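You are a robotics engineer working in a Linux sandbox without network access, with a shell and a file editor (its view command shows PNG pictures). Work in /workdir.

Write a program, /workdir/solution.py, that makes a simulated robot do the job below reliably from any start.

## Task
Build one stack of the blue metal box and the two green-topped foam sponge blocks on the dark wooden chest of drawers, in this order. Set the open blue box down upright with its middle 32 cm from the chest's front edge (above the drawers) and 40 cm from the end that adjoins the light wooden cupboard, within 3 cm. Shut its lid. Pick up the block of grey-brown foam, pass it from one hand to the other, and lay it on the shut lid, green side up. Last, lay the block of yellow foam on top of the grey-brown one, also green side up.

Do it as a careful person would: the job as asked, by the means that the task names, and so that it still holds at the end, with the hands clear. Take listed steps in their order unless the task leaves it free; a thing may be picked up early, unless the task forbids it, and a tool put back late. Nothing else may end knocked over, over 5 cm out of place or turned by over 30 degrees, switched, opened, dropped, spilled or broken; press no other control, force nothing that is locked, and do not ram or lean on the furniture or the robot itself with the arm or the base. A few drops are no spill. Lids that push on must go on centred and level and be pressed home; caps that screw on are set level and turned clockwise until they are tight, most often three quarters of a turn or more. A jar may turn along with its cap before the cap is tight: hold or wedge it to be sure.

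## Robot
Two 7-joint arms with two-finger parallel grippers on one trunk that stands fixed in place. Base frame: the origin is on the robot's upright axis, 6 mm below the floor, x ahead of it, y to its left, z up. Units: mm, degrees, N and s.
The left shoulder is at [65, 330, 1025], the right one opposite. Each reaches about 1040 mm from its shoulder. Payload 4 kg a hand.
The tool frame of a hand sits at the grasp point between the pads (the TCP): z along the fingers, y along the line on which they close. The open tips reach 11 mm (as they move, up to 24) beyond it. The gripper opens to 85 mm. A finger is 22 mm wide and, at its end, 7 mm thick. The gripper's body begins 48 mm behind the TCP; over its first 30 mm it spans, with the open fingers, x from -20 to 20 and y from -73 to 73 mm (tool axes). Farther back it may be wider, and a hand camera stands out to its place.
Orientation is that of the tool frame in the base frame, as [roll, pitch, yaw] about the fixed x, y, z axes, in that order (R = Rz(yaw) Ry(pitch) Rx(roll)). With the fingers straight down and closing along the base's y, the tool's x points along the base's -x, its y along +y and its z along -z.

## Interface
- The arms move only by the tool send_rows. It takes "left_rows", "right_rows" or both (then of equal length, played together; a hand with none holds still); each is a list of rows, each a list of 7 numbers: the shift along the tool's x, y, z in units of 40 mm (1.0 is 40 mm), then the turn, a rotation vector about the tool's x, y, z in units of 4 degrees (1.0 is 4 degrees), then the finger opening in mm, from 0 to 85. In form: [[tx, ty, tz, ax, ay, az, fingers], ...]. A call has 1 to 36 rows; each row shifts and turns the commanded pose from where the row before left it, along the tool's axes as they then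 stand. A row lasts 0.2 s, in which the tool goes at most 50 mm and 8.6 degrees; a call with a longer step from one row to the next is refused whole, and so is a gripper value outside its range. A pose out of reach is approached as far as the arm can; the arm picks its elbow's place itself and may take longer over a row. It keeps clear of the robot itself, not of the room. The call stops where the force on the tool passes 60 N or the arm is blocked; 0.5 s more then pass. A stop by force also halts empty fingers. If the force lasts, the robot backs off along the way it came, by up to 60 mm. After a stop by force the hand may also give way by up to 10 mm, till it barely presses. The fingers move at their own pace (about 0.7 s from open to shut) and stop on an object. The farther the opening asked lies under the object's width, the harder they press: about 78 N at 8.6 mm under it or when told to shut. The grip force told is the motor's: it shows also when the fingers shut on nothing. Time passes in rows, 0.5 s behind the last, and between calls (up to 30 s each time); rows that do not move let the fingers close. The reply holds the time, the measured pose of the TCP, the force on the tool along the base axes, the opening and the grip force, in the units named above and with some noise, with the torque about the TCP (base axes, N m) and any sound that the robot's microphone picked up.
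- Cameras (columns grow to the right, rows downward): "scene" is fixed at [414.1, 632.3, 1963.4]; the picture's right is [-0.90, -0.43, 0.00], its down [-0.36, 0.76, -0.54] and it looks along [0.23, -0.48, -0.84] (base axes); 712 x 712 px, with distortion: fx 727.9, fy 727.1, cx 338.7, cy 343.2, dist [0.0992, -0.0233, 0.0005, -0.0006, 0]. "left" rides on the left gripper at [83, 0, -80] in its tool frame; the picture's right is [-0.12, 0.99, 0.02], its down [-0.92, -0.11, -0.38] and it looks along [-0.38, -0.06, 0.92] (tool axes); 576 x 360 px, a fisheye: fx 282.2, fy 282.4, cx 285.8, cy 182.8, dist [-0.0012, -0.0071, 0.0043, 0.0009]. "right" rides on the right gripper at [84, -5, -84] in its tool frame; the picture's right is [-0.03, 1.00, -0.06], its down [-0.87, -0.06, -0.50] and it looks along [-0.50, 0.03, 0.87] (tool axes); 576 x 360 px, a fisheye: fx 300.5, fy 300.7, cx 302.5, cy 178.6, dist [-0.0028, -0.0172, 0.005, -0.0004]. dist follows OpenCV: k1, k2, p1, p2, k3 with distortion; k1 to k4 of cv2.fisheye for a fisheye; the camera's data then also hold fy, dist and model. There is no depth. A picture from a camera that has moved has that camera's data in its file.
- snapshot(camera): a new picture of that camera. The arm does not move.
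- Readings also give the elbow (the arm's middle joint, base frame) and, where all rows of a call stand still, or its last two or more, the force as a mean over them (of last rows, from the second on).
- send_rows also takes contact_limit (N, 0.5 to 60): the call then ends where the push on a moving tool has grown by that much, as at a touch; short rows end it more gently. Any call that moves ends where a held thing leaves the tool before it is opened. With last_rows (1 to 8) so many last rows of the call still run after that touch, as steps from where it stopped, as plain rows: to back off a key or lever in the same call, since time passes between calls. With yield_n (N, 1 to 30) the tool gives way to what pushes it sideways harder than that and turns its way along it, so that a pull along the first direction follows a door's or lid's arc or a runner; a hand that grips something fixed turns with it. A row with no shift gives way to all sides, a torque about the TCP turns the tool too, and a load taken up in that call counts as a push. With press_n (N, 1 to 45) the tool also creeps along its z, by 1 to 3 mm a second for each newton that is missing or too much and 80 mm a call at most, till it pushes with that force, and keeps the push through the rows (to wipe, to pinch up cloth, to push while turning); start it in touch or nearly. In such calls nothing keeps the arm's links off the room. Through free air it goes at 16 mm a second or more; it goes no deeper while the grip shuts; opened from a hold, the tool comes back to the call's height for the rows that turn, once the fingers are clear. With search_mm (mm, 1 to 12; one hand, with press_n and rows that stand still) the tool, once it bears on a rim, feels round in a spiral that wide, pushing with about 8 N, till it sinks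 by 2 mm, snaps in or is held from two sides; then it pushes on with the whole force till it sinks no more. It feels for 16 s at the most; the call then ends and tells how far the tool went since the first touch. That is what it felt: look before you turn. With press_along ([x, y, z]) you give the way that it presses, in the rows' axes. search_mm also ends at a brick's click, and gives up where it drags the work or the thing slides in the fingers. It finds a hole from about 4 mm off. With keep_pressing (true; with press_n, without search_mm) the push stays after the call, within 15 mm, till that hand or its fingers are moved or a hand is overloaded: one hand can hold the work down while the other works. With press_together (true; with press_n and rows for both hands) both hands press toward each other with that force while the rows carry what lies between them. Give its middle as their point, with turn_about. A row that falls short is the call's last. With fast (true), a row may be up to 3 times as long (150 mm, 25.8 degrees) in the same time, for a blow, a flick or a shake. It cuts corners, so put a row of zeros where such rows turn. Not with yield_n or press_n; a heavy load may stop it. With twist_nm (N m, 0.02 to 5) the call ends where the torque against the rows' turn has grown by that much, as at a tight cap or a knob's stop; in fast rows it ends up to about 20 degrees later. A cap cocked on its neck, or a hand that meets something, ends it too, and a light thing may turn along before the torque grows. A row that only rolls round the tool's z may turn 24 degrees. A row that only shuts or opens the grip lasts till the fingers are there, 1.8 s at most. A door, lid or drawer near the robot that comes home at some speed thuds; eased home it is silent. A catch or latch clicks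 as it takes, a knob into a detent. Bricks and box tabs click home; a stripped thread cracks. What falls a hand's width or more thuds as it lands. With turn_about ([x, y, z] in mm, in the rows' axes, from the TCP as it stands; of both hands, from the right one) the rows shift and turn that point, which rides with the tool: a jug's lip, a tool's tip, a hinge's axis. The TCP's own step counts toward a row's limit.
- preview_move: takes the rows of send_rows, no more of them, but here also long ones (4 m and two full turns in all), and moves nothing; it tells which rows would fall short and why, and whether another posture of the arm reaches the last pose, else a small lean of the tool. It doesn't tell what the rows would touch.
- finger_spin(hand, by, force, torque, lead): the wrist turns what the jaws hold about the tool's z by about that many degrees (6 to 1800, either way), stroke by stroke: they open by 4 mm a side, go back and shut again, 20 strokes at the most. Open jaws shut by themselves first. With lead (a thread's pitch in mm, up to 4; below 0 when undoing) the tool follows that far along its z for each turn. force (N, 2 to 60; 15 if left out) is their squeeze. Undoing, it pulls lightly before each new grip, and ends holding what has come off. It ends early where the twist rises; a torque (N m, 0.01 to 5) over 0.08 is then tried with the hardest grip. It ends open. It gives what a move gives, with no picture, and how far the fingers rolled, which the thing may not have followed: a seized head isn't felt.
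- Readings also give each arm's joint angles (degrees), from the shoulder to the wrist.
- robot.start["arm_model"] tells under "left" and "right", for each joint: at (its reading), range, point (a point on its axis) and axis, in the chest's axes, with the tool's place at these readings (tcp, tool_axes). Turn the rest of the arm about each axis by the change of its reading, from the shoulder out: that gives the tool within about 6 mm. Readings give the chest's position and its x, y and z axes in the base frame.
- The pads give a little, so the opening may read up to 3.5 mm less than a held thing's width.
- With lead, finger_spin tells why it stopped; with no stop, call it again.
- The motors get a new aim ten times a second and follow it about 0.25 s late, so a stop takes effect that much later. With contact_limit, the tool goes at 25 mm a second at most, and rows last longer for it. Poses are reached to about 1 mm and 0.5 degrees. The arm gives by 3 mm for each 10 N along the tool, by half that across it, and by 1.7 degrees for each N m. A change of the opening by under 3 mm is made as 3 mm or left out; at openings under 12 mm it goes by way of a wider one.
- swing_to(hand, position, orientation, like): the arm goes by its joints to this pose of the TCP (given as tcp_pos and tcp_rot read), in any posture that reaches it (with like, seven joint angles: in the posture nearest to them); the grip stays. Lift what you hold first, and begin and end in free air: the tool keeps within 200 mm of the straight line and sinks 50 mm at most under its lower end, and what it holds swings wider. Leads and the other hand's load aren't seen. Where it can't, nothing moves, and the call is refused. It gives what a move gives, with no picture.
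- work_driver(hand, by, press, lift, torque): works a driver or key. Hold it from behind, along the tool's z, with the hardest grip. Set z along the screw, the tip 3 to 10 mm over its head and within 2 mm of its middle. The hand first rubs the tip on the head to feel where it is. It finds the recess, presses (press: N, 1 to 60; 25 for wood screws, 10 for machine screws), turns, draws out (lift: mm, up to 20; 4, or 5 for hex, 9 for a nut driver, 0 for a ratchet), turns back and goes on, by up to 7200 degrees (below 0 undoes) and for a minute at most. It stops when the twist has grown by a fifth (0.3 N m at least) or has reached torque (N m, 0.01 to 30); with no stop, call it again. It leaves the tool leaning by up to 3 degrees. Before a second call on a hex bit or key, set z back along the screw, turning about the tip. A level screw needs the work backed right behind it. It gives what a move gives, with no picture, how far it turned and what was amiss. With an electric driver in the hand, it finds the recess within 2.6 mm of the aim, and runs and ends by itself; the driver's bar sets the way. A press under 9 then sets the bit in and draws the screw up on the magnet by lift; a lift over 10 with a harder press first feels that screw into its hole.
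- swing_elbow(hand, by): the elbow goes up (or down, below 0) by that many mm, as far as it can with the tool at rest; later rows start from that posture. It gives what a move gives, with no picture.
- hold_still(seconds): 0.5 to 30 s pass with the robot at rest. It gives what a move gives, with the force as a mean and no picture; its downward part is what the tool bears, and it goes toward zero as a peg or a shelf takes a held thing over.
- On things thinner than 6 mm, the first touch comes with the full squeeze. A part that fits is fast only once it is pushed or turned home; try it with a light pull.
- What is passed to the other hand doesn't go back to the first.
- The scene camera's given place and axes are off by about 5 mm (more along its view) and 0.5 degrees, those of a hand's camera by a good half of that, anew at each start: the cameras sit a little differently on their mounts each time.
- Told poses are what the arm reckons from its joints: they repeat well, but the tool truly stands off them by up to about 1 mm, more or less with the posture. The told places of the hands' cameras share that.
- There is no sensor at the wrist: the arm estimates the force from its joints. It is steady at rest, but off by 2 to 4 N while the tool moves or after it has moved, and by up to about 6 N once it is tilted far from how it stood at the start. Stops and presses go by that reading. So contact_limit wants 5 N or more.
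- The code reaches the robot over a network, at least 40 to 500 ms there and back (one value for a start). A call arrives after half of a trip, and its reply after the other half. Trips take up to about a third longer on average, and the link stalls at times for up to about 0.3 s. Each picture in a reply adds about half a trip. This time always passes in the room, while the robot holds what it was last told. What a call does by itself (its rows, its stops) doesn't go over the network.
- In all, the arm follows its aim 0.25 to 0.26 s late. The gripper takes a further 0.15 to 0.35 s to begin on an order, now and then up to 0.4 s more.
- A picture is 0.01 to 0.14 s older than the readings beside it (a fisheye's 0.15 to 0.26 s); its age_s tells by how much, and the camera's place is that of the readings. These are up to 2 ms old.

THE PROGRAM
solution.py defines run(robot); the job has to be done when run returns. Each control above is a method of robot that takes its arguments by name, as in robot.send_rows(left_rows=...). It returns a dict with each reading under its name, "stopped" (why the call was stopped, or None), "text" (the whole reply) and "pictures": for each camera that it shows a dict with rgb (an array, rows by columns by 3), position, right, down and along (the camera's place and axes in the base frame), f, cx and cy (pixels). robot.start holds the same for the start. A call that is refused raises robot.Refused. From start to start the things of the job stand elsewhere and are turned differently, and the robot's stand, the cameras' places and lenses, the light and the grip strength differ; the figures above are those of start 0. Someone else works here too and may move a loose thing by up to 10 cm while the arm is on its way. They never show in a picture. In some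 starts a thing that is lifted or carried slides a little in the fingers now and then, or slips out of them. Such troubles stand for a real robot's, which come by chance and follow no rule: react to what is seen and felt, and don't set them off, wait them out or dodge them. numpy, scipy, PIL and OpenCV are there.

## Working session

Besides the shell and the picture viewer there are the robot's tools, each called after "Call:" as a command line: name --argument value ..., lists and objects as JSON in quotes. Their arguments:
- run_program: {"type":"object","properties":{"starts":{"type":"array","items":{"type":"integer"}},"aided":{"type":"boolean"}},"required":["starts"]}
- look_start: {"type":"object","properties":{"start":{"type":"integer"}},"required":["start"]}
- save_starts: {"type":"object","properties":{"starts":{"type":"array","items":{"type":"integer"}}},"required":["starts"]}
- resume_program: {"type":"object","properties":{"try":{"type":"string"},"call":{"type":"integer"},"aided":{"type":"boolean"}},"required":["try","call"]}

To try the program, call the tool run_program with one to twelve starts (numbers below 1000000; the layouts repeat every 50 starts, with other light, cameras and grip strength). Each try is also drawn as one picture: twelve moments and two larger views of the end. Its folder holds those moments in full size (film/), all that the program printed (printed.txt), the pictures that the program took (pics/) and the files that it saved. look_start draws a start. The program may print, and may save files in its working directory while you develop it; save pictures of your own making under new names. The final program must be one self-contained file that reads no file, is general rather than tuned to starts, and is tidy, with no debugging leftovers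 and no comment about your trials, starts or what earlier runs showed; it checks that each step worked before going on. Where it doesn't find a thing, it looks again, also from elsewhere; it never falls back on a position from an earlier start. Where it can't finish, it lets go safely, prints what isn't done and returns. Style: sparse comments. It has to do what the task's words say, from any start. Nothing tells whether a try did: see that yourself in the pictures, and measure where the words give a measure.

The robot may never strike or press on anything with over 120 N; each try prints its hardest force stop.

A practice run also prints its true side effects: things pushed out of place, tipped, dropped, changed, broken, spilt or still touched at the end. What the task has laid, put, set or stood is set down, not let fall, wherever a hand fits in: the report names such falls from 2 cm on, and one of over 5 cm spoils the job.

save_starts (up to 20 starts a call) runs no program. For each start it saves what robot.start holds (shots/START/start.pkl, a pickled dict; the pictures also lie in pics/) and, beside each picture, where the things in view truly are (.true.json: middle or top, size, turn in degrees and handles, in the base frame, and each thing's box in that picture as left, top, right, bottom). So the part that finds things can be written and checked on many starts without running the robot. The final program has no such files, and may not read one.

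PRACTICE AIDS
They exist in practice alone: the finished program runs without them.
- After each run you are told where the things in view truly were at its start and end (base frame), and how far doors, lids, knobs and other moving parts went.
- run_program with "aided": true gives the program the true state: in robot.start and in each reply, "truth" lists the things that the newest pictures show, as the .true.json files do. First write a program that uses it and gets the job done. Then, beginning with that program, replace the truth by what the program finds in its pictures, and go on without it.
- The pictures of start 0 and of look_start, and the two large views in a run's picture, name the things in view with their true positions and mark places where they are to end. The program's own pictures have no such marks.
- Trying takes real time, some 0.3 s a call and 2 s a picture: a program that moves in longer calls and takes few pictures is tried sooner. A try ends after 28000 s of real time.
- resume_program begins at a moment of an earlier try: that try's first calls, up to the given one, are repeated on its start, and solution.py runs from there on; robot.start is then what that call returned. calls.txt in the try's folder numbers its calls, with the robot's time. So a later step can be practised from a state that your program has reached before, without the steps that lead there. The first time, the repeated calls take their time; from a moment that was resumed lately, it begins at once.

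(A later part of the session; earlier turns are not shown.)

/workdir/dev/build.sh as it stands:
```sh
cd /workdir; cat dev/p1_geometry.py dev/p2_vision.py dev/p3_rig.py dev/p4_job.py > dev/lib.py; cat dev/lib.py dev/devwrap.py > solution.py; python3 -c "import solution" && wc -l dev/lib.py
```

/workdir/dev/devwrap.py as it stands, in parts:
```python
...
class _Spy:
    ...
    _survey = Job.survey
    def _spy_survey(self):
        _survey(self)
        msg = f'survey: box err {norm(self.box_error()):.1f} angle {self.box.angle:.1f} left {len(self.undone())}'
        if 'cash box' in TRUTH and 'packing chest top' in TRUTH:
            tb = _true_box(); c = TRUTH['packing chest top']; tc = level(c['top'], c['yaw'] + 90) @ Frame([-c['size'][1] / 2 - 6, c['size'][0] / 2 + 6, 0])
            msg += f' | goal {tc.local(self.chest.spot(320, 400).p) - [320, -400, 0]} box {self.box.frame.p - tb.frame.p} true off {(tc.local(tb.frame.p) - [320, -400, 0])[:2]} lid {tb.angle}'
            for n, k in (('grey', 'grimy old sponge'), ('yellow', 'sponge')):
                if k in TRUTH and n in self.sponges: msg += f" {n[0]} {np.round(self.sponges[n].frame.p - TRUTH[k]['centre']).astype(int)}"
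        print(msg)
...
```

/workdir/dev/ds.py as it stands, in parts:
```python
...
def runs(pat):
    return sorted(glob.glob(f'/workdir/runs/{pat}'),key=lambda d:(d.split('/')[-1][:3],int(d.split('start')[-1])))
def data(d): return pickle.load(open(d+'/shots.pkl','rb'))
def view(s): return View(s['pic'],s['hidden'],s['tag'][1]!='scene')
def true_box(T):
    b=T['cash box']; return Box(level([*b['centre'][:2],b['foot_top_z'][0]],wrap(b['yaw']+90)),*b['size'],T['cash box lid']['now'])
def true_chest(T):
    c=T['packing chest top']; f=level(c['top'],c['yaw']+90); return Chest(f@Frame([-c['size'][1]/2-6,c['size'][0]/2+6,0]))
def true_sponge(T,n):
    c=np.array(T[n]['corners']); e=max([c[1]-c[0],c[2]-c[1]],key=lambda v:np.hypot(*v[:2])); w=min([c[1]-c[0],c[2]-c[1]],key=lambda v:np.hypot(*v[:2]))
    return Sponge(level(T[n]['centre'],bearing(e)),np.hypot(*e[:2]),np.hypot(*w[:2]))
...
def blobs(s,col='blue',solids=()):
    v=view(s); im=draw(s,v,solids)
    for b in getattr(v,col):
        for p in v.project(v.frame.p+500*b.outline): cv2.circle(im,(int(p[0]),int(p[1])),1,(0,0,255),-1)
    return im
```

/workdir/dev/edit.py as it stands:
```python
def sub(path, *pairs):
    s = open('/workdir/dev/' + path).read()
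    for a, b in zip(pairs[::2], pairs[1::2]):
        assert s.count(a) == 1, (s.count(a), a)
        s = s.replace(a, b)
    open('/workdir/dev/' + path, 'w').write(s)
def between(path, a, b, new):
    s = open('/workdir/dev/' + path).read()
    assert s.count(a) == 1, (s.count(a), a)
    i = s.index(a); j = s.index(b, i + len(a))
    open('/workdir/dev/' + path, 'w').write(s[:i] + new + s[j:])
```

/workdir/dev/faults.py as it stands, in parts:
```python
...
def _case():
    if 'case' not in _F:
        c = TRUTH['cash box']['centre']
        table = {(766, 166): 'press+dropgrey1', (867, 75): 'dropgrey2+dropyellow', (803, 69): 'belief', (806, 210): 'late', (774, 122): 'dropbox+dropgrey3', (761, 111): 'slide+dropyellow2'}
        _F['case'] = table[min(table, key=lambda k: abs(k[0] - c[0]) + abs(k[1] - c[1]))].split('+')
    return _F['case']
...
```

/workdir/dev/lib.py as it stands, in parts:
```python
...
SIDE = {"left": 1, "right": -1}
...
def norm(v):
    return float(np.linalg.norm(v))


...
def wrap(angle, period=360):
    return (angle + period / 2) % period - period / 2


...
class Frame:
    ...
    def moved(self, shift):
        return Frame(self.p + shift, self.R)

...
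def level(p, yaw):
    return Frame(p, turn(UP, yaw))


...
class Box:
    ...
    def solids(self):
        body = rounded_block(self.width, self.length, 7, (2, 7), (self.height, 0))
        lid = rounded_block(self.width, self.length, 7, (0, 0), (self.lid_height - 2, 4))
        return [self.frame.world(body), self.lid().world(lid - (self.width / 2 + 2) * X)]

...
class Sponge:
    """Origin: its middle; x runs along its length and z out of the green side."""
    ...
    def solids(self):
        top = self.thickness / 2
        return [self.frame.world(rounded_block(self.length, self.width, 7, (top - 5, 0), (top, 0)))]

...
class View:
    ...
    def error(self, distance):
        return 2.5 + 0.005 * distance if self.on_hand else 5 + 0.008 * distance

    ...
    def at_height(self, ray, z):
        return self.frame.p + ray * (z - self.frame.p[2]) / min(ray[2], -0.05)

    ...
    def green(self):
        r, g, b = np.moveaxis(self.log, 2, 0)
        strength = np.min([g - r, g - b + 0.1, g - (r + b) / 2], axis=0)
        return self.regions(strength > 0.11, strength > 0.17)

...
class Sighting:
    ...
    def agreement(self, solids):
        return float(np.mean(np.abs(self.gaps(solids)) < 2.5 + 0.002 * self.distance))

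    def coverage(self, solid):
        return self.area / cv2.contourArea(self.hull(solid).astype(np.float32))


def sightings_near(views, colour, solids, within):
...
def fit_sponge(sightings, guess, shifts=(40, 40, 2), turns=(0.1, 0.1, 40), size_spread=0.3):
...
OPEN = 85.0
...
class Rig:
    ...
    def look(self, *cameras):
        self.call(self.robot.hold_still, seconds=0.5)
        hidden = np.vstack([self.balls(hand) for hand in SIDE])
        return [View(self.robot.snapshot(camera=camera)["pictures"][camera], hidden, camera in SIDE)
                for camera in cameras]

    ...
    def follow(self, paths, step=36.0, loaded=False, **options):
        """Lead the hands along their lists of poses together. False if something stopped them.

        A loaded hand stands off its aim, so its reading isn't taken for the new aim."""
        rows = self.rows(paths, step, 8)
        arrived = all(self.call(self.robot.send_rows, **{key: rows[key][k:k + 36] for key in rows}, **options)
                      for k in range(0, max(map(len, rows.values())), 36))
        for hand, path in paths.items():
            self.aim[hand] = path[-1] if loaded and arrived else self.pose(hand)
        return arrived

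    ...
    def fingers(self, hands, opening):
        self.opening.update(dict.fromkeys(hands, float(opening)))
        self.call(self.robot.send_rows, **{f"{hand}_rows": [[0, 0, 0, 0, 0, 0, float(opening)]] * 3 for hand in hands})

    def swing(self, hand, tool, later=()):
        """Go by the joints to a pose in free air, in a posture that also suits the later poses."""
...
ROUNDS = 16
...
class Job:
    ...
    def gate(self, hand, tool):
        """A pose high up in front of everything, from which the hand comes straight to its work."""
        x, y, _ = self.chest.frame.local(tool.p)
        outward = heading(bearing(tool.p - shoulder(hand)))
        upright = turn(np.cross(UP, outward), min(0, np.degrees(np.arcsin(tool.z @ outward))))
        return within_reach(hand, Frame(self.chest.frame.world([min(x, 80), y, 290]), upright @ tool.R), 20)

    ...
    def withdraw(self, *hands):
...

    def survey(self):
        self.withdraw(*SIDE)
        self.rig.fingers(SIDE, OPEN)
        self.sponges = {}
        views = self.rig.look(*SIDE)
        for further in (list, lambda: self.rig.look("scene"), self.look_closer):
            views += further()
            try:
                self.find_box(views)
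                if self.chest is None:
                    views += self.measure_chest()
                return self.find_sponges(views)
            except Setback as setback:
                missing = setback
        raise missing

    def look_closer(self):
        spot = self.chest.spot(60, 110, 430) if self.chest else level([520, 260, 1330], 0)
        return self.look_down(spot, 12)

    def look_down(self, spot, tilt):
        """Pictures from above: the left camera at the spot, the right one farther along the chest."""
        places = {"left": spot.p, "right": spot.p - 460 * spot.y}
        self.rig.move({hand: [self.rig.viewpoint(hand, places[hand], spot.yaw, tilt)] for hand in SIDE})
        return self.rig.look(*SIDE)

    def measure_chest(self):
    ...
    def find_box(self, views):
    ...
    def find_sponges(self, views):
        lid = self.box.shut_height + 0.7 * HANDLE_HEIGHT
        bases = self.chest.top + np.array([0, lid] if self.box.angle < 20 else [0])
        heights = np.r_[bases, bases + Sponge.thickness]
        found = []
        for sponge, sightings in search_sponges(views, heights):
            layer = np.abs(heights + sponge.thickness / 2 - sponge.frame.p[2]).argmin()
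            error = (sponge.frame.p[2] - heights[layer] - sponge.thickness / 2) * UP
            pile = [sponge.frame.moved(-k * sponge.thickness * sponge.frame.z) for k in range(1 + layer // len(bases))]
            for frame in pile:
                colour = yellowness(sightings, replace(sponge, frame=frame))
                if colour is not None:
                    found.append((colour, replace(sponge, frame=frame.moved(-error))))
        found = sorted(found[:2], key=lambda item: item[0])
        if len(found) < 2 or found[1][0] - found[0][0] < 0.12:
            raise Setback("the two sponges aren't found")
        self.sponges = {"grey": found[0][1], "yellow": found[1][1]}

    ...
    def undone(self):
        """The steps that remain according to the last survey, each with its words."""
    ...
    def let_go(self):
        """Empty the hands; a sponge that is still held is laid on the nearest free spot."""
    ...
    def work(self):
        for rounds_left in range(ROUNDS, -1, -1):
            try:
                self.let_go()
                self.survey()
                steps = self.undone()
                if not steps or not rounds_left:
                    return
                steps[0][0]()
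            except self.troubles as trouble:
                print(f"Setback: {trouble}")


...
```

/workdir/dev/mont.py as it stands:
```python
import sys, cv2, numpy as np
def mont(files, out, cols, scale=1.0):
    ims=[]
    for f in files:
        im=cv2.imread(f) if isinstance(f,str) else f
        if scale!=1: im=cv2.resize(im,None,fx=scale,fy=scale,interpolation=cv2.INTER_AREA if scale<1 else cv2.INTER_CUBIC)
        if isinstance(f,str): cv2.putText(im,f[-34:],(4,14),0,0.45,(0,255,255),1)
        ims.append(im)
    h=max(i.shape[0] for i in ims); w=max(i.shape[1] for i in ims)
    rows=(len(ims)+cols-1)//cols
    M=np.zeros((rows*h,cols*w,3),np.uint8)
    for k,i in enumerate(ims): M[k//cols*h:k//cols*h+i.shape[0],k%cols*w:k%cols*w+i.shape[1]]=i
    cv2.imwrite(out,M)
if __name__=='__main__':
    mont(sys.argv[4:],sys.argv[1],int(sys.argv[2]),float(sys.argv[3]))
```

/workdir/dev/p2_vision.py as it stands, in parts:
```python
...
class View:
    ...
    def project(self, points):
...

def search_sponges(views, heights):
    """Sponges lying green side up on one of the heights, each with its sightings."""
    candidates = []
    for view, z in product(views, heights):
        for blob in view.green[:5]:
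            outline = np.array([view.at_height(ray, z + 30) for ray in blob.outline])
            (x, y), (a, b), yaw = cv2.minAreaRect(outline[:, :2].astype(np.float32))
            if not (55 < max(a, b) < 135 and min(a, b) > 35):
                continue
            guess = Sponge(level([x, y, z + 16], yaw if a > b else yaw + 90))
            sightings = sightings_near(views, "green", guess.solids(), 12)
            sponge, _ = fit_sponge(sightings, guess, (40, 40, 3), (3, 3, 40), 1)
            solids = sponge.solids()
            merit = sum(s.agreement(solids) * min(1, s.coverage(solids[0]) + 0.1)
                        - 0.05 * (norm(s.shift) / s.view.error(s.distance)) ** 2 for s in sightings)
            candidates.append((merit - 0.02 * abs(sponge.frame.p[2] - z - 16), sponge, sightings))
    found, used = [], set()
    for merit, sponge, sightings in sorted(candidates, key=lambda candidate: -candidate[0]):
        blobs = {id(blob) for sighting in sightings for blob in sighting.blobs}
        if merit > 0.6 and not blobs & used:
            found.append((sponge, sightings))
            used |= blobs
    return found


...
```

```bash
cd /workdir; for r in 88822 731413; do grep -n "colour\|survey:\|choice\|fitsponge\|Setback\|look again\|fetch<.*pass\|pic.*fetch" runs/022_start$r/log.txt | grep -v "send_" | cut -c1-130 | sed -n 1,32p; echo; done
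```

```text
21:colour 0.6993238804178332 [573.7  85.8 897.5] 4
22:colour 0.1883178117853143 [ 569.6 -457.6  896.9] 2
23:survey: box err 226.8 angle 105.0 left 4
64:colour 0.6231522162661052 [573.1  88.6 895.7] 2
65:look again find_sponges the two sponges aren't found
68:colour 0.7418824713787193 [573.   88.8 895.9] 3
69:colour 0.21171903466642736 [ 559.5 -447.7  925.1] 3
70:colour 0.2148770278905372 [ 559.1 -447.4  892.1] 3
71:survey: box err 2.3 angle 105.0 left 3
94:colour 0.62833645899731 [573.3  89.3 895.7] 2
95:colour 0.1925206903135877 [ 590.7 -460.   892.8] 2
96:survey: box err 5.4 angle 1.3 left 2
97:choice grey right t-20 126>91
100:   pic (72, 'right', 'fetch<pass_grey')
101:fitsponge 0.67 [-0.9 33.3  1.9] [-0.4 16.9 17.3]
102:Setback: the grey sponge isn't where it was
109:colour 0.6325693264374542 [573.1  89.2 895.7] 2
110:look again find_sponges the two sponges aren't found
113:colour 0.7478923918043948 [573.1  89.3 895.8] 3
114:colour 0.22236432302119766 [ 559.8 -448.   924.9] 3
115:colour 0.2150430916992242 [ 559.6 -447.9  891.9] 3
116:survey: box err 4.8 angle 1.0 left 2
117:choice grey right t-20 52>91
120:   pic (85, 'right', 'fetch<pass_grey')
121:fitsponge 0.00 [0. 0. 0.] [0. 0. 0.]
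122:Setback: the grey sponge isn't where it was
129:colour 0.6290380398855598 [573.   89.4 895.6] 2
130:colour 0.1952474212152132 [ 590.9 -460.8  892.6] 2
131:survey: box err 5.9 angle 1.5 left 2
132:choice grey right t45 -52>91
135:   pic (96, 'right', 'fetch<pass_grey')
136:fitsponge 0.64 [-6.5 -5.2 -0.4] [-3.3 28.7 13.6]

36:colour 0.5820910956641802 [591.5 175.  905.9] 6
37:colour 0.18537530578047676 [ 557.  -419.2  903.9] 3
38:survey: box err 212.9 angle 105.0 left 4
79:colour 0.5986946843086818 [587.4 175.8 902.8] 2
80:colour 0.1872720344511761 [ 548.5 -416.8  930.1] 1
81:colour 0.18683295431720154 [ 548.  -415.7  897.2] 1
82:survey: box err 5.6 angle 105.0 left 3
105:colour 0.5950151943862031 [586.9 175.4 902.9] 2
106:colour 0.1896392297661978 [ 548.2 -416.9  930.2] 1
107:colour 0.1853163242340088 [ 547.6 -416.   897.2] 1
108:survey: box err 6.9 angle 0.8 left 2
109:choice grey right t-20 92>85
112:   pic (70, 'right', 'fetch<pass_grey')
113:fitsponge 1.00 [-24.3  -6.3  -2.4] [ 0.2  5.  -0.6]
114:Setback: the grey sponge isn't where it was
121:colour 0.5881970842150301 [587.  175.6 903. ] 2
122:colour 0.18348918200664766 [ 548.2 -416.8  930.1] 1
123:colour 0.18232838432461768 [ 547.6 -415.7  897.2] 1
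124:survey: box err 6.6 angle 0.9 left 2
125:choice grey right t45 93>85
128:   pic (81, 'right', 'fetch<pass_grey')
129:fitsponge 1.00 [-10.2  -5.7  -1.9] [ 0.6  3.6 -0.6]
134:Setback: the right hand doesn't hold the sponge
144:colour 0.597203212317359 [587.6 175.8 903. ] 2
145:colour 0.19132881027885887 [ 548.6 -416.7  930.2] 1
146:colour 0.17685158759352665 [ 548.  -415.5  897.2] 1
147:survey: box err 5.3 angle 0.8 left 2
148:choice grey right t-20 92>85
151:   pic (99, 'right', 'fetch<pass_grey')
152:fitsponge 1.00 [-24.4  -5.9  -2.3] [ 0.1  4.8 -0.4]
153:Setback: the grey sponge isn't where it was
160:colour 0.6003234419237441 [587.2 175.8 902.9] 2
```

```bash
cd /workdir && cat > /tmp/v.py <<'EOF'
import sys; sys.path.insert(0,'/workdir/dev')
from ds import *
ims=[]
for r,true in (('88822',[567,-468,895]),('731413',[555,-423,900])):
    D=data('/workdir/runs/022_start'+r); S=D['shots']
    k=[i for i,s in enumerate(S) if s['tag'][2].startswith('fetch')][0]
    sv=[s for s in S[:k] if 'survey' in s['tag'][2] and s['tag'][1]!='scene'][-2:]
    for s in sv:
        im=blobs(s,'green'); p=view(s).project([true])[0]; cv2.drawMarker(im,(int(p[0]),int(p[1])),(0,255,255),0,5); ims.append(im)
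cv2.imwrite('/workdir/view/a.png',np.vstack([np.hstack(ims[:2]),np.hstack(ims[2:])]))
EOF
python3 /tmp/v.py
```

```text
(no output)
```

View /workdir/view/a.png

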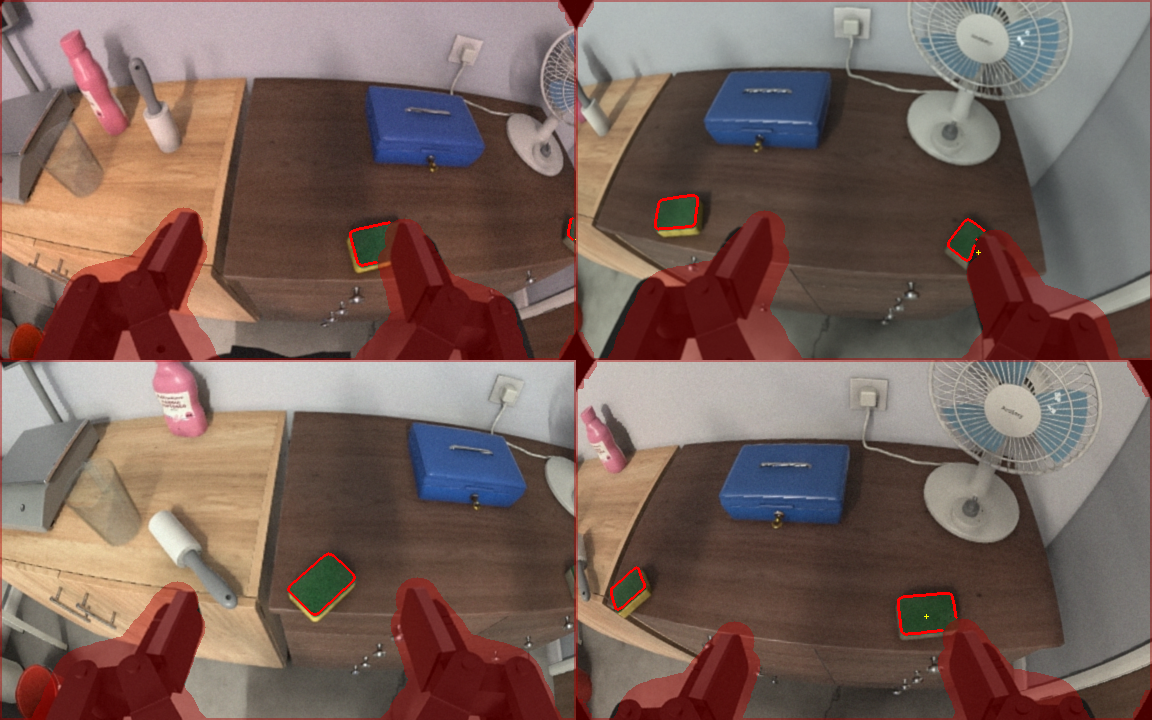

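```bash
cd /workdir/dev && cat > t10.py <<'EOF'
from ds import *
import lib
from multiprocessing import Pool
FIX={'022_start88822':[[567,-468,895],[569,88,895]],'022_start731413':[[555,-423,900],[588,172,900]]}
def cands(views,heights):
    out=[]
    for vi,(view_,z) in enumerate(product(views,heights)):
        for blob in view_.green[:5]:
            outline=np.array([view_.at_height(ray,z+30) for ray in blob.outline])
            (x,y),(a,b),yaw=cv2.minAreaRect(outline[:,:2].astype(np.float32))
            if not (55<max(a,b)<135 and min(a,b)>35): continue
            guess=Sponge(level([x,y,z+16],yaw if a>b else yaw+90))
            S=sightings_near(views,'green',guess.solids(),12)
            sp,_=fit_sponge(S,guess,(40,40,3),(3,3,40),1); so=sp.solids()
            if sp.frame.p[1]<-300: print(vi//len(heights),round(z),sp.frame.p,round(sp.frame.yaw),[(views.index(s.view),round(s.agreement(so),2),round(float(s.coverage(so[0])),2),round(norm(s.shift)/s.view.error(s.distance),1)) for s in S])
D=data('/workdir/runs/022_start88822'); S=D['shots']
k=[i for i,s in enumerate(S) if s['tag'][1]=='scene'][1]
cands([view(s) for s in S[k-2:k+1]],879+np.array([0,33,89,122]))
cv2.imwrite('/workdir/view/a.png',blobs(S[k],'green'))
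EOF
python3 t10.py
```

```text
1 879 [ 582.3 -454.2  893.5] 127 [(0, 1.0, 0.45, 2.0), (1, 0.66, 0.73, 1.5), (2, 0.73, 1.42, 1.0)]
1 912 [ 571.6 -437.2  924.6] 125 [(0, 1.0, 0.44, 2.1), (1, 0.47, 0.64, 0.4), (2, 0.75, 1.36, 0.1)]
1 968 [ 554.9 -421.4  981.6] 115 [(1, 0.49, 0.49, 1.5), (2, 0.78, 1.31, 2.0)]
2 879 [ 569.8 -473.4  894.9] 51 [(0, 1.0, 0.3, 0.2), (2, 1.0, 1.16, 0.3)]
2 912 [ 559.5 -447.6  925.7] 52 [(0, 0.95, 0.29, 1.8), (1, 0.81, 0.47, 0.9), (2, 1.0, 1.14, 0.8)]
2 968 [ 572.1 -391.6  980.6] 55 [(1, 0.68, 0.38, 1.4), (2, 1.0, 1.15, 0.7)]
2 1001 [ 572.1 -363.6 1016.1] 55 [(2, 1.0, 1.08, 1.4)]
```

View /workdir/view/a.png

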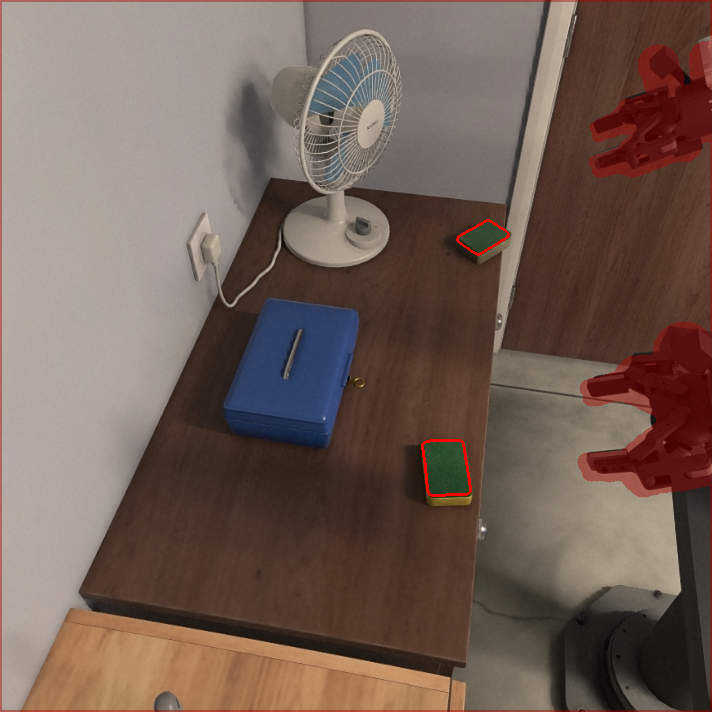

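```bash
cd /workdir/dev && python3 - <<'EOF'
from edit import *
sub('p2_vision.py','sightings = sightings_near(views, "green", guess.solids(), 12)','sightings = sightings_near(views, "green", guess.solids(), 22)',
 '"""Sponges lying green side up on one of the heights, each with its sightings."""','"""Sponges that two views or more show green side up on one of the heights, each with its sightings."""',
 'if merit > 0.6 and not blobs & used:','if merit > 1.4 and not blobs & used:')
sub('p4_job.py','''    def survey(self):
        self.withdraw(*SIDE)
        self.rig.fingers(SIDE, OPEN)
        self.sponges = {}
        views = self.rig.look(*SIDE)
        for further in (list, lambda: self.rig.look("scene"), self.look_closer):
            views += further()
            try:
                self.find_box(views)
                if self.chest is None:
                    views += self.measure_chest()
                return self.find_sponges(views)
            except Setback as setback:
                missing = setback
        raise missing

    def look_closer(self):
        spot = self.chest.spot(60, 110, 430) if self.chest else level([520, 260, 1330], 0)
        return self.look_down(spot, 12)
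''','''    def survey(self, thorough):
        """Find all things anew, with further pictures from elsewhere as long as one is missing."""
        self.withdraw(*SIDE)
        self.rig.fingers(SIDE, OPEN)
        self.sponges, views = {}, []
        looks = [lambda: self.rig.look(*SIDE), lambda: self.rig.look("scene"), self.look_closer]
        while looks:
            views += looks.pop(0)()
            if thorough and looks:
                continue
            try:
                self.find_box(views)
                if self.chest is None:
                    views += self.measure_chest()
                return self.find_sponges(views)
            except Setback:
                if not looks:
                    raise

    def look_closer(self):
        spot = self.chest.spot(40, 110, 430) if self.chest else level([520, 260, 1330], 0)
        self.tries["look"] += 1
        return self.look_down(spot.moved(50 * (1 - self.tries["look"] % 3) * spot.y), 6)
''',
'''        found = sorted(found[:2], key=lambda item: item[0])
        if len(found) < 2 or''','''        found.sort(key=lambda item: item[0])
        if len(found) != 2 or''',
'''        for hand, path in paths.items():
            self.rig.swing(hand, self.gate(hand, path[0]), path)
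''','''        self.withdraw(*(hand for hand in SIDE if hand not in paths and hand not in self.held))
        for hand, path in paths.items():
            self.rig.swing(hand, self.gate(hand, path[0]), path)
''',
'''        for rounds_left in range(ROUNDS, -1, -1):
            try:
                self.let_go()
                self.survey()
                steps = self.undone()
                if not steps or not rounds_left:
                    return
                steps[0][0]()
            except self.troubles as trouble:
                print(f"Setback: {trouble}")
''','''        in_doubt = False
        for rounds_left in range(ROUNDS, -1, -1):
            try:
                self.let_go()
                self.survey(thorough=in_doubt)
                in_doubt, steps = False, self.undone()
                if not steps or not rounds_left:
                    return
                steps[0][0]()
            except self.troubles as trouble:
                print(f"Setback: {trouble}")
                in_doubt = not in_doubt
''')
sub('devwrap.py','''    def _spy_survey(self):
        _survey(self)''','''    def _spy_survey(self, thorough):
        _survey(self, thorough)''')
EOF
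sh build.sh; cat > t10.py <<'EOF'
# all recorded surveys: merit of accepted sponges against truth
from ds import *
import lib, inspect
from multiprocessing import Pool
src=inspect.getsource(lib.search_sponges).replace('merit > 1.4','merit > 0.5').replace('found.append((sponge, sightings))','found.append((sponge, sightings, merit))').replace('def search_sponges','def ss')
exec(src,lib.__dict__)
def one(d):
    S=data(d)['shots']; out=[]
    for i,s in enumerate(S[:-1]):
        if s['tag'][1]=='left' and s['tag'][2].startswith('survey') and i>2 and 'sponge' in s['truth']:
            T=S[i+1]['truth']; top=T['packing chest top']['top'][2]; shut=T['cash box lid']['now']<20
            b=top+np.array([0,87] if shut else [0]); R=lib.ss([view(s),view(S[i+1])],np.r_[b,b+33])
            tr=[true_sponge(T,n) for n in ('grimy old sponge','sponge')]
            row=[]
            for sp,sg,m in R:
                t=min(tr,key=lambda t:norm(t.frame.p-sp.frame.p)); row.append((round(m,2),round(norm(t.frame.p-sp.frame.p)),round(abs(wrap(t.frame.yaw-sp.frame.yaw,180)))))
            out.append((d.split('/')[-1],s['tag'][0],2-(norm(tr[0].frame.p-tr[1].frame.p)<45),row))
    return out
if __name__=='__main__':
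    R=sum(Pool(2).map(one,sum((runs(a+'*') for a in sys.argv[1:]),[])),[])
    A=np.array([x for r in R for x in r[3]]); bad=(A[:,1]>14)|(A[:,2]>12)
    print(len(R),'surveys; bad merits',np.sort(A[bad,0])[::-1][:20].round(2).tolist())
    print('good merit percentiles',np.percentile(A[~bad,0],[0,5,10,20,50]).round(2).tolist())
    print('need further look',sum(sum(x[0]>1.4 for x in r[3])<r[2] for r in R),'too many',[r for r in R if sum(x[0]>1.4 for x in r[3])>r[2]])
    g=A[A[:,0]>1.4]; print('accepted: max err',g[:,1].max(),g[:,2].max())
EOF
time python3 t10.py 014 015 017 018 019
```

```text
1295 dev/lib.py
195 surveys; bad merits [1.82]
good merit percentiles [0.75, 1.57, 1.71, 1.82, 1.9]
need further look 14 too many []
accepted: max err 15.0 3.0
real	0m28.192s
user	0m52.752s
sys	0m0.784s
```

Call:
run_program --starts '[88822,731413,20008,31022,45013,56032,67002,78021]' --aided true

```text
start 88822: the program ran to its end; ended at 264 s after 124 calls; force stops 0; side effects: none; picture: runs/023_start88822/film.png
truly, at the start (base frame, mm): cash box middle [737.0, 158.0, 906.0], turned -72.0 degrees; packing chest top top [783.0, -130.0, 879.0], turned -89.0 degrees; cash box lid middle [862.0, 199.0, 1014.0], turned to 105.0 degrees (shut 0.0, open 105.0); grimy old sponge middle [567.0, -468.0, 895.0]; sponge middle [569.0, 88.0, 895.0]; small brass cash box key middle [639.0, 127.0, 912.0], turned 18.0 degrees
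truly, at the end (base frame, mm): cash box middle [840.0, -41.0, 906.0], turned -88.0 degrees; packing chest top top [783.0, -130.0, 879.0], turned -89.0 degrees; cash box lid middle [838.0, -41.0, 956.0], turned to -0.0 degrees (shut 0.0, open 105.0); grimy old sponge middle [823.0, -39.0, 985.0]; sponge middle [815.0, -43.0, 1017.0]
truly, parts that move: cash box lid turns from 0 (shut) to 105 (open) degrees: 105 at the start, -0 to 105 on the way, -0 at the end; cash box lock turns from 0 (shut) to 90 (open) degrees: -0 at the start, -0 to -0 on the way, -0 at the end; desk fan vanes turns from 0 (shut) to 180 (open) degrees: 0 at the start, 0 to 0 on the way, 0 at the end; desk fan speed dial turns from 0 (shut) to 120 (open) degrees: 0 at the start, 0 to 0 on the way, 0 at the end; top left packing chest drawer slides from 0 (shut) to 421 (open) mm: 0 at the start, 0 to 0 on the way, 0 at the end; top right packing chest drawer slides from 0 (shut) to 421 (open) mm: 0 at the start, 0 to 0 on the way, 0 at the end; second right packing chest drawer slides from 0 (shut) to 421 (open) mm: 0 at the start, 0 to 0 on the way, 0 at the end; second left packing chest drawer slides from 0 (shut) to 421 (open) mm: 0 at the start, 0 to 0 on the way, 0 at the end
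Done: the stack stands at its place.

start 731413: the program ran to its end; ended at 281 s after 124 calls; force stops 0; side effects: none; picture: runs/023_start731413/film.png
truly, at the start (base frame, mm): cash box middle [840.0, 50.0, 910.0], turned -107.0 degrees; packing chest top top [779.0, -247.0, 884.0], turned -95.0 degrees; cash box lid middle [965.0, 12.0, 1019.0], turned to 105.0 degrees (shut 0.0, open 105.0); grimy old sponge middle [555.0, -423.0, 900.0]; sponge middle [588.0, 172.0, 900.0]
truly, at the end (base frame, mm): cash box middle [847.0, -164.0, 910.0], turned -95.0 degrees; packing chest top top [779.0, -247.0, 884.0], turned -95.0 degrees; cash box lid middle [844.0, -164.0, 961.0], turned to -0.0 degrees (shut 0.0, open 105.0); grimy old sponge middle [828.0, -166.0, 989.0]; sponge middle [821.0, -162.0, 1021.0]
truly, parts that move: cash box lid turns from 0 (shut) to 105 (open) degrees: 105 at the start, -0 to 105 on the way, -0 at the end; desk fan vanes turns from 0 (shut) to 180 (open) degrees: 0 at the start, 0 to 0 on the way, 0 at the end; cash box lock turns from 0 (shut) to 90 (open) degrees: 0 at the start, 0 to 0 on the way, -0 at the end; desk fan speed dial turns from 0 (shut) to 120 (open) degrees: 0 at the start, 0 to 0 on the way, 0 at the end; top left packing chest drawer slides from 0 (shut) to 420 (open) mm: 0 at the start, 0 to 0 on the way, 0 at the end; top right packing chest drawer slides from 0 (shut) to 420 (open) mm: 0 at the start, 0 to 0 on the way, 0 at the end; second left packing chest drawer slides from 0 (shut) to 420 (open) mm: 0 at the start, 0 to 0 on the way, 0 at the end; second right packing chest drawer slides from 0 (shut) to 420 (open) mm: 0 at the start, 0 to 0 on the way, 0 at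 the end
Done: the stack stands at its place.

start 20008: the program ran to its end; ended at 308 s after 124 calls; force stops 0; side effects: none; picture: runs/023_start20008/film.png
truly, at the start (base frame, mm): cash box middle [782.0, 49.0, 878.0], turned -90.0 degrees; packing chest top top [777.0, -255.0, 852.0], turned -96.0 degrees; cash box lid middle [913.0, 49.0, 986.0], turned to 105.0 degrees (shut 0.0, open 105.0); grimy old sponge middle [580.0, -524.0, 868.0]; sponge middle [616.0, 124.0, 868.0]
truly, at the end (base frame, mm): cash box middle [847.0, -187.0, 878.0], turned -97.0 degrees; packing chest top top [777.0, -255.0, 852.0], turned -96.0 degrees; cash box lid middle [845.0, -187.0, 927.0], turned to -0.0 degrees (shut 0.0, open 105.0); grimy old sponge middle [826.0, -184.0, 955.0]; sponge middle [819.0, -188.0, 986.0]
truly, parts that move: cash box lid turns from 0 (shut) to 105 (open) degrees: 105 at the start, -0 to 105 on the way, -0 at the end; cash box lock turns from 0 (shut) to 90 (open) degrees: 0 at the start, 0 to 0 on the way, -0 at the end; desk fan vanes turns from 0 (shut) to 180 (open) degrees: 0 at the start, 0 to 0 on the way, 0 at the end; desk fan speed dial turns from 0 (shut) to 120 (open) degrees: 0 at the start, 0 to 0 on the way, 0 at the end; top left packing chest drawer slides from 0 (shut) to 413 (open) mm: 0 at the start, 0 to 0 on the way, 0 at the end; top right packing chest drawer slides from 0 (shut) to 413 (open) mm: 0 at the start, 0 to 0 on the way, 0 at the end; second right packing chest drawer slides from 0 (shut) to 413 (open) mm: 0 at the start, 0 to 0 on the way, 0 at the end; second left packing chest drawer slides from 0 (shut) to 413 (open) mm: 0 at the start, 0 to 0 on the way,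 0 at the end
Done: the stack stands at its place.

start 31022: the program ran to its end; ended at 248 s after 120 calls; force stops 0; side effects: none; picture: runs/023_start31022/film.png
truly, at the start (base frame, mm): cash box middle [737.0, 158.0, 906.0], turned -72.0 degrees; packing chest top top [783.0, -130.0, 879.0], turned -89.0 degrees; cash box lid middle [862.0, 199.0, 1014.0], turned to 105.0 degrees (shut 0.0, open 105.0); grimy old sponge middle [567.0, -468.0, 895.0]; sponge middle [569.0, 88.0, 895.0]; small brass cash box key middle [639.0, 127.0, 912.0], turned 18.0 degrees
truly, at the end (base frame, mm): cash box middle [836.0, -37.0, 906.0], turned -88.0 degrees; packing chest top top [783.0, -130.0, 879.0], turned -89.0 degrees; cash box lid middle [834.0, -37.0, 956.0], turned to -0.0 degrees (shut 0.0, open 105.0); grimy old sponge middle [811.0, -35.0, 984.0]; sponge middle [804.0, -27.0, 1016.0]
truly, parts that move: cash box lid turns from 0 (shut) to 105 (open) degrees: 105 at the start, -0 to 105 on the way, -0 at the end; cash box lock turns from 0 (shut) to 90 (open) degrees: -0 at the start, -0 to -0 on the way, -0 at the end; desk fan vanes turns from 0 (shut) to 180 (open) degrees: 0 at the start, 0 to 0 on the way, 0 at the end; desk fan speed dial turns from 0 (shut) to 120 (open) degrees: 0 at the start, 0 to 0 on the way, 0 at the end; top left packing chest drawer slides from 0 (shut) to 421 (open) mm: 0 at the start, 0 to 0 on the way, 0 at the end; top right packing chest drawer slides from 0 (shut) to 421 (open) mm: 0 at the start, 0 to 0 on the way, 0 at the end; second left packing chest drawer slides from 0 (shut) to 421 (open) mm: 0 at the start, 0 to 0 on the way, 0 at the end; second right packing chest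 drawer slides from 0 (shut) to 421 (open) mm: 0 at the start, 0 to 0 on the way, 0 at the end
Done: the stack stands at its place.

start 45013: the program ran to its end; ended at 256 s after 120 calls; force stops 0; side effects: none; picture: runs/023_start45013/film.png
truly, at the start (base frame, mm): cash box middle [840.0, 50.0, 910.0], turned -107.0 degrees; packing chest top top [779.0, -247.0, 884.0], turned -95.0 degrees; cash box lid middle [965.0, 12.0, 1019.0], turned to 105.0 degrees (shut 0.0, open 105.0); grimy old sponge middle [555.0, -423.0, 900.0]; sponge middle [588.0, 172.0, 900.0]
truly, at the end (base frame, mm): cash box middle [846.0, -161.0, 910.0], turned -95.0 degrees; packing chest top top [779.0, -247.0, 884.0], turned -95.0 degrees; cash box lid middle [844.0, -161.0, 961.0], turned to -0.0 degrees (shut 0.0, open 105.0); grimy old sponge middle [821.0, -159.0, 988.0]; sponge middle [818.0, -152.0, 1021.0]
truly, parts that move: cash box lid turns from 0 (shut) to 105 (open) degrees: 105 at the start, -0 to 105 on the way, -0 at the end; cash box lock turns from 0 (shut) to 90 (open) degrees: -0 at the start, -0 to -0 on the way, -0 at the end; desk fan vanes turns from 0 (shut) to 180 (open) degrees: 0 at the start, 0 to 0 on the way, 0 at the end; desk fan speed dial turns from 0 (shut) to 120 (open) degrees: 0 at the start, 0 to 0 on the way, 0 at the end; top left packing chest drawer slides from 0 (shut) to 420 (open) mm: 0 at the start, 0 to 0 on the way, 0 at the end; top right packing chest drawer slides from 0 (shut) to 420 (open) mm: 0 at the start, 0 to 0 on the way, 0 at the end; second left packing chest drawer slides from 0 (shut) to 420 (open) mm: 0 at the start, 0 to 0 on the way, 0 at the end; second right packing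 chest drawer slides from 0 (shut) to 420 (open) mm: 0 at the start, 0 to 0 on the way, 0 at the end
Done: the stack stands at its place.

start 56032: the program ran to its end; ended at 269 s after 120 calls; force stops 0; side effects: none; picture: runs/023_start56032/film.png
truly, at the start (base frame, mm): cash box middle [806.0, 210.0, 909.0], turned -78.0 degrees; packing chest top top [834.0, -100.0, 882.0], turned -83.0 degrees; cash box lid middle [935.0, 237.0, 1019.0], turned to 105.0 degrees (shut 0.0, open 105.0); grimy old sponge middle [655.0, -402.0, 898.0]; sponge middle [605.0, 106.0, 898.0]
truly, at the end (base frame, mm): cash box middle [879.0, -2.0, 910.0], turned -83.0 degrees; packing chest top top [834.0, -100.0, 882.0], turned -83.0 degrees; cash box lid middle [877.0, -3.0, 961.0], turned to -0.0 degrees (shut 0.0, open 105.0); grimy old sponge middle [866.0, -5.0, 991.0]; sponge middle [855.0, -1.0, 1022.0]
truly, parts that move: cash box lid turns from 0 (shut) to 105 (open) degrees: 105 at the start, -0 to 105 on the way, -0 at the end; cash box lock turns from 0 (shut) to 90 (open) degrees: 0 at the start, 0 to 0 on the way, -0 at the end; desk fan vanes turns from 0 (shut) to 180 (open) degrees: 0 at the start, 0 to 0 on the way, 0 at the end; desk fan speed dial turns from 0 (shut) to 120 (open) degrees: 0 at the start, 0 to 0 on the way, 0 at the end; top left packing chest drawer slides from 0 (shut) to 421 (open) mm: 0 at the start, 0 to 0 on the way, 0 at the end; top right packing chest drawer slides from 0 (shut) to 421 (open) mm: 0 at the start, 0 to 0 on the way, 0 at the end; second left packing chest drawer slides from 0 (shut) to 421 (open) mm: 0 at the start, 0 to 0 on the way, 0 at the end; second right packing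 chest drawer slides from 0 (shut) to 421 (open) mm: 0 at the start, 0 to 0 on the way, 0 at the end
Done: the stack stands at its place.

start 67002: the program ran to its end; ended at 234 s after 120 calls; force stops 0; side effects: none; picture: runs/023_start67002/film.png
truly, at the start (base frame, mm): cash box middle [814.0, 117.0, 878.0], turned -83.0 degrees; packing chest top top [764.0, -210.0, 852.0], turned -96.0 degrees; cash box lid middle [944.0, 134.0, 987.0], turned to 105.0 degrees (shut 0.0, open 105.0); grimy old sponge middle [521.0, -355.0, 868.0]; sponge middle [613.0, 57.0, 868.0]
truly, at the end (base frame, mm): cash box middle [839.0, -132.0, 878.0], turned -96.0 degrees; packing chest top top [764.0, -210.0, 852.0], turned -96.0 degrees; cash box lid middle [836.0, -132.0, 927.0], turned to -0.0 degrees (shut 0.0, open 105.0); grimy old sponge middle [817.0, -129.0, 955.0]; sponge middle [813.0, -126.0, 987.0]; desk fan vanes middle [777.0, -515.0, 1126.0], turned to 0.0 degrees (shut 0.0, open 180.0)
truly, parts that move: cash box lid turns from 0 (shut) to 105 (open) degrees: 105 at the start, -0 to 105 on the way, -0 at the end; desk fan vanes turns from 0 (shut) to 180 (open) degrees: 0 at the start, 0 to 0 on the way, 0 at the end; cash box lock turns from 0 (shut) to 90 (open) degrees: -0 at the start, -0 to -0 on the way, -0 at the end; desk fan speed dial turns from 0 (shut) to 120 (open) degrees: 0 at the start, 0 to 0 on the way, 0 at the end; top left packing chest drawer slides from 0 (shut) to 413 (open) mm: 0 at the start, 0 to 0 on the way, 0 at the end; top right packing chest drawer slides from 0 (shut) to 413 (open) mm: 0 at the start, 0 to 0 on the way, 0 at the end; second left packing chest drawer slides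 from 0 (shut) to 413 (open) mm: 0 at the start, 0 to 0 on the way, 0 at the end; second right packing chest drawer slides from 0 (shut) to 413 (open) mm: 0 at the start, 0 to 0 on the way, 0 at the end
Done: the stack stands at its place.

start 78021: the program ran to its end; ended at 250 s after 120 calls; force stops 0; side effects: none; picture: runs/023_start78021/film.png
truly, at the start (base frame, mm): cash box middle [867.0, 75.0, 869.0], turned -88.0 degrees; packing chest top top [813.0, -236.0, 842.0], turned -94.0 degrees; cash box lid middle [995.0, 78.0, 975.0], turned to 105.0 degrees (shut 0.0, open 105.0); grimy old sponge middle [601.0, -269.0, 858.0]; sponge middle [631.0, 130.0, 858.0]
truly, at the end (base frame, mm): cash box middle [885.0, -167.0, 869.0], turned -93.0 degrees; packing chest top top [813.0, -236.0, 842.0], turned -94.0 degrees; cash box lid middle [883.0, -167.0, 919.0], turned to -0.0 degrees (shut 0.0, open 105.0); grimy old sponge middle [872.0, -166.0, 947.0]; sponge middle [871.0, -167.0, 979.0]
truly, parts that move: cash box lid turns from 0 (shut) to 105 (open) degrees: 105 at the start, -0 to 105 on the way, -0 at the end; cash box lock turns from 0 (shut) to 90 (open) degrees: -0 at the start, -0 to -0 on the way, -0 at the end; desk fan vanes turns from 0 (shut) to 180 (open) degrees: 0 at the start, 0 to 0 on the way, 0 at the end; desk fan speed dial turns from 0 (shut) to 120 (open) degrees: 0 at the start, 0 to 0 on the way, 0 at the end; top left packing chest drawer slides from 0 (shut) to 407 (open) mm: 0 at the start, 0 to 0 on the way, 0 at the end; top right packing chest drawer slides from 0 (shut) to 407 (open) mm: 0 at the start, 0 to 0 on the way, 0 at the end; second left packing chest drawer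 slides from 0 (shut) to 407 (open) mm: 0 at the start, 0 to 0 on the way, 0 at the end; second right packing chest drawer slides from 0 (shut) to 407 (open) mm: 0 at the start, 0 to 0 on the way, 0 at the end
Done: the stack stands at its place.
```

```bash
cd /workdir; cp dev/lib.py dev/good_023.py; python3 - <<'EOF'
s=open('dev/faults.py').read()
s=s.replace("'dropgrey2+dropyellow'","'thorough'").replace("'dropbox+dropgrey3'","'dropbox+dropgrey1'").replace("'slide+dropyellow2'","'thorough'")
s+='''
_sv = Job.survey
Job.survey = lambda self, thorough: _sv(self, thorough or 'thorough' in _case())
'''
open('dev/faults.py','w').write(s)
EOF
sh dev/build.sh && cat dev/faults.py >> solution.py && python3 -c "import solution"
```

```text
1295 dev/lib.py
```

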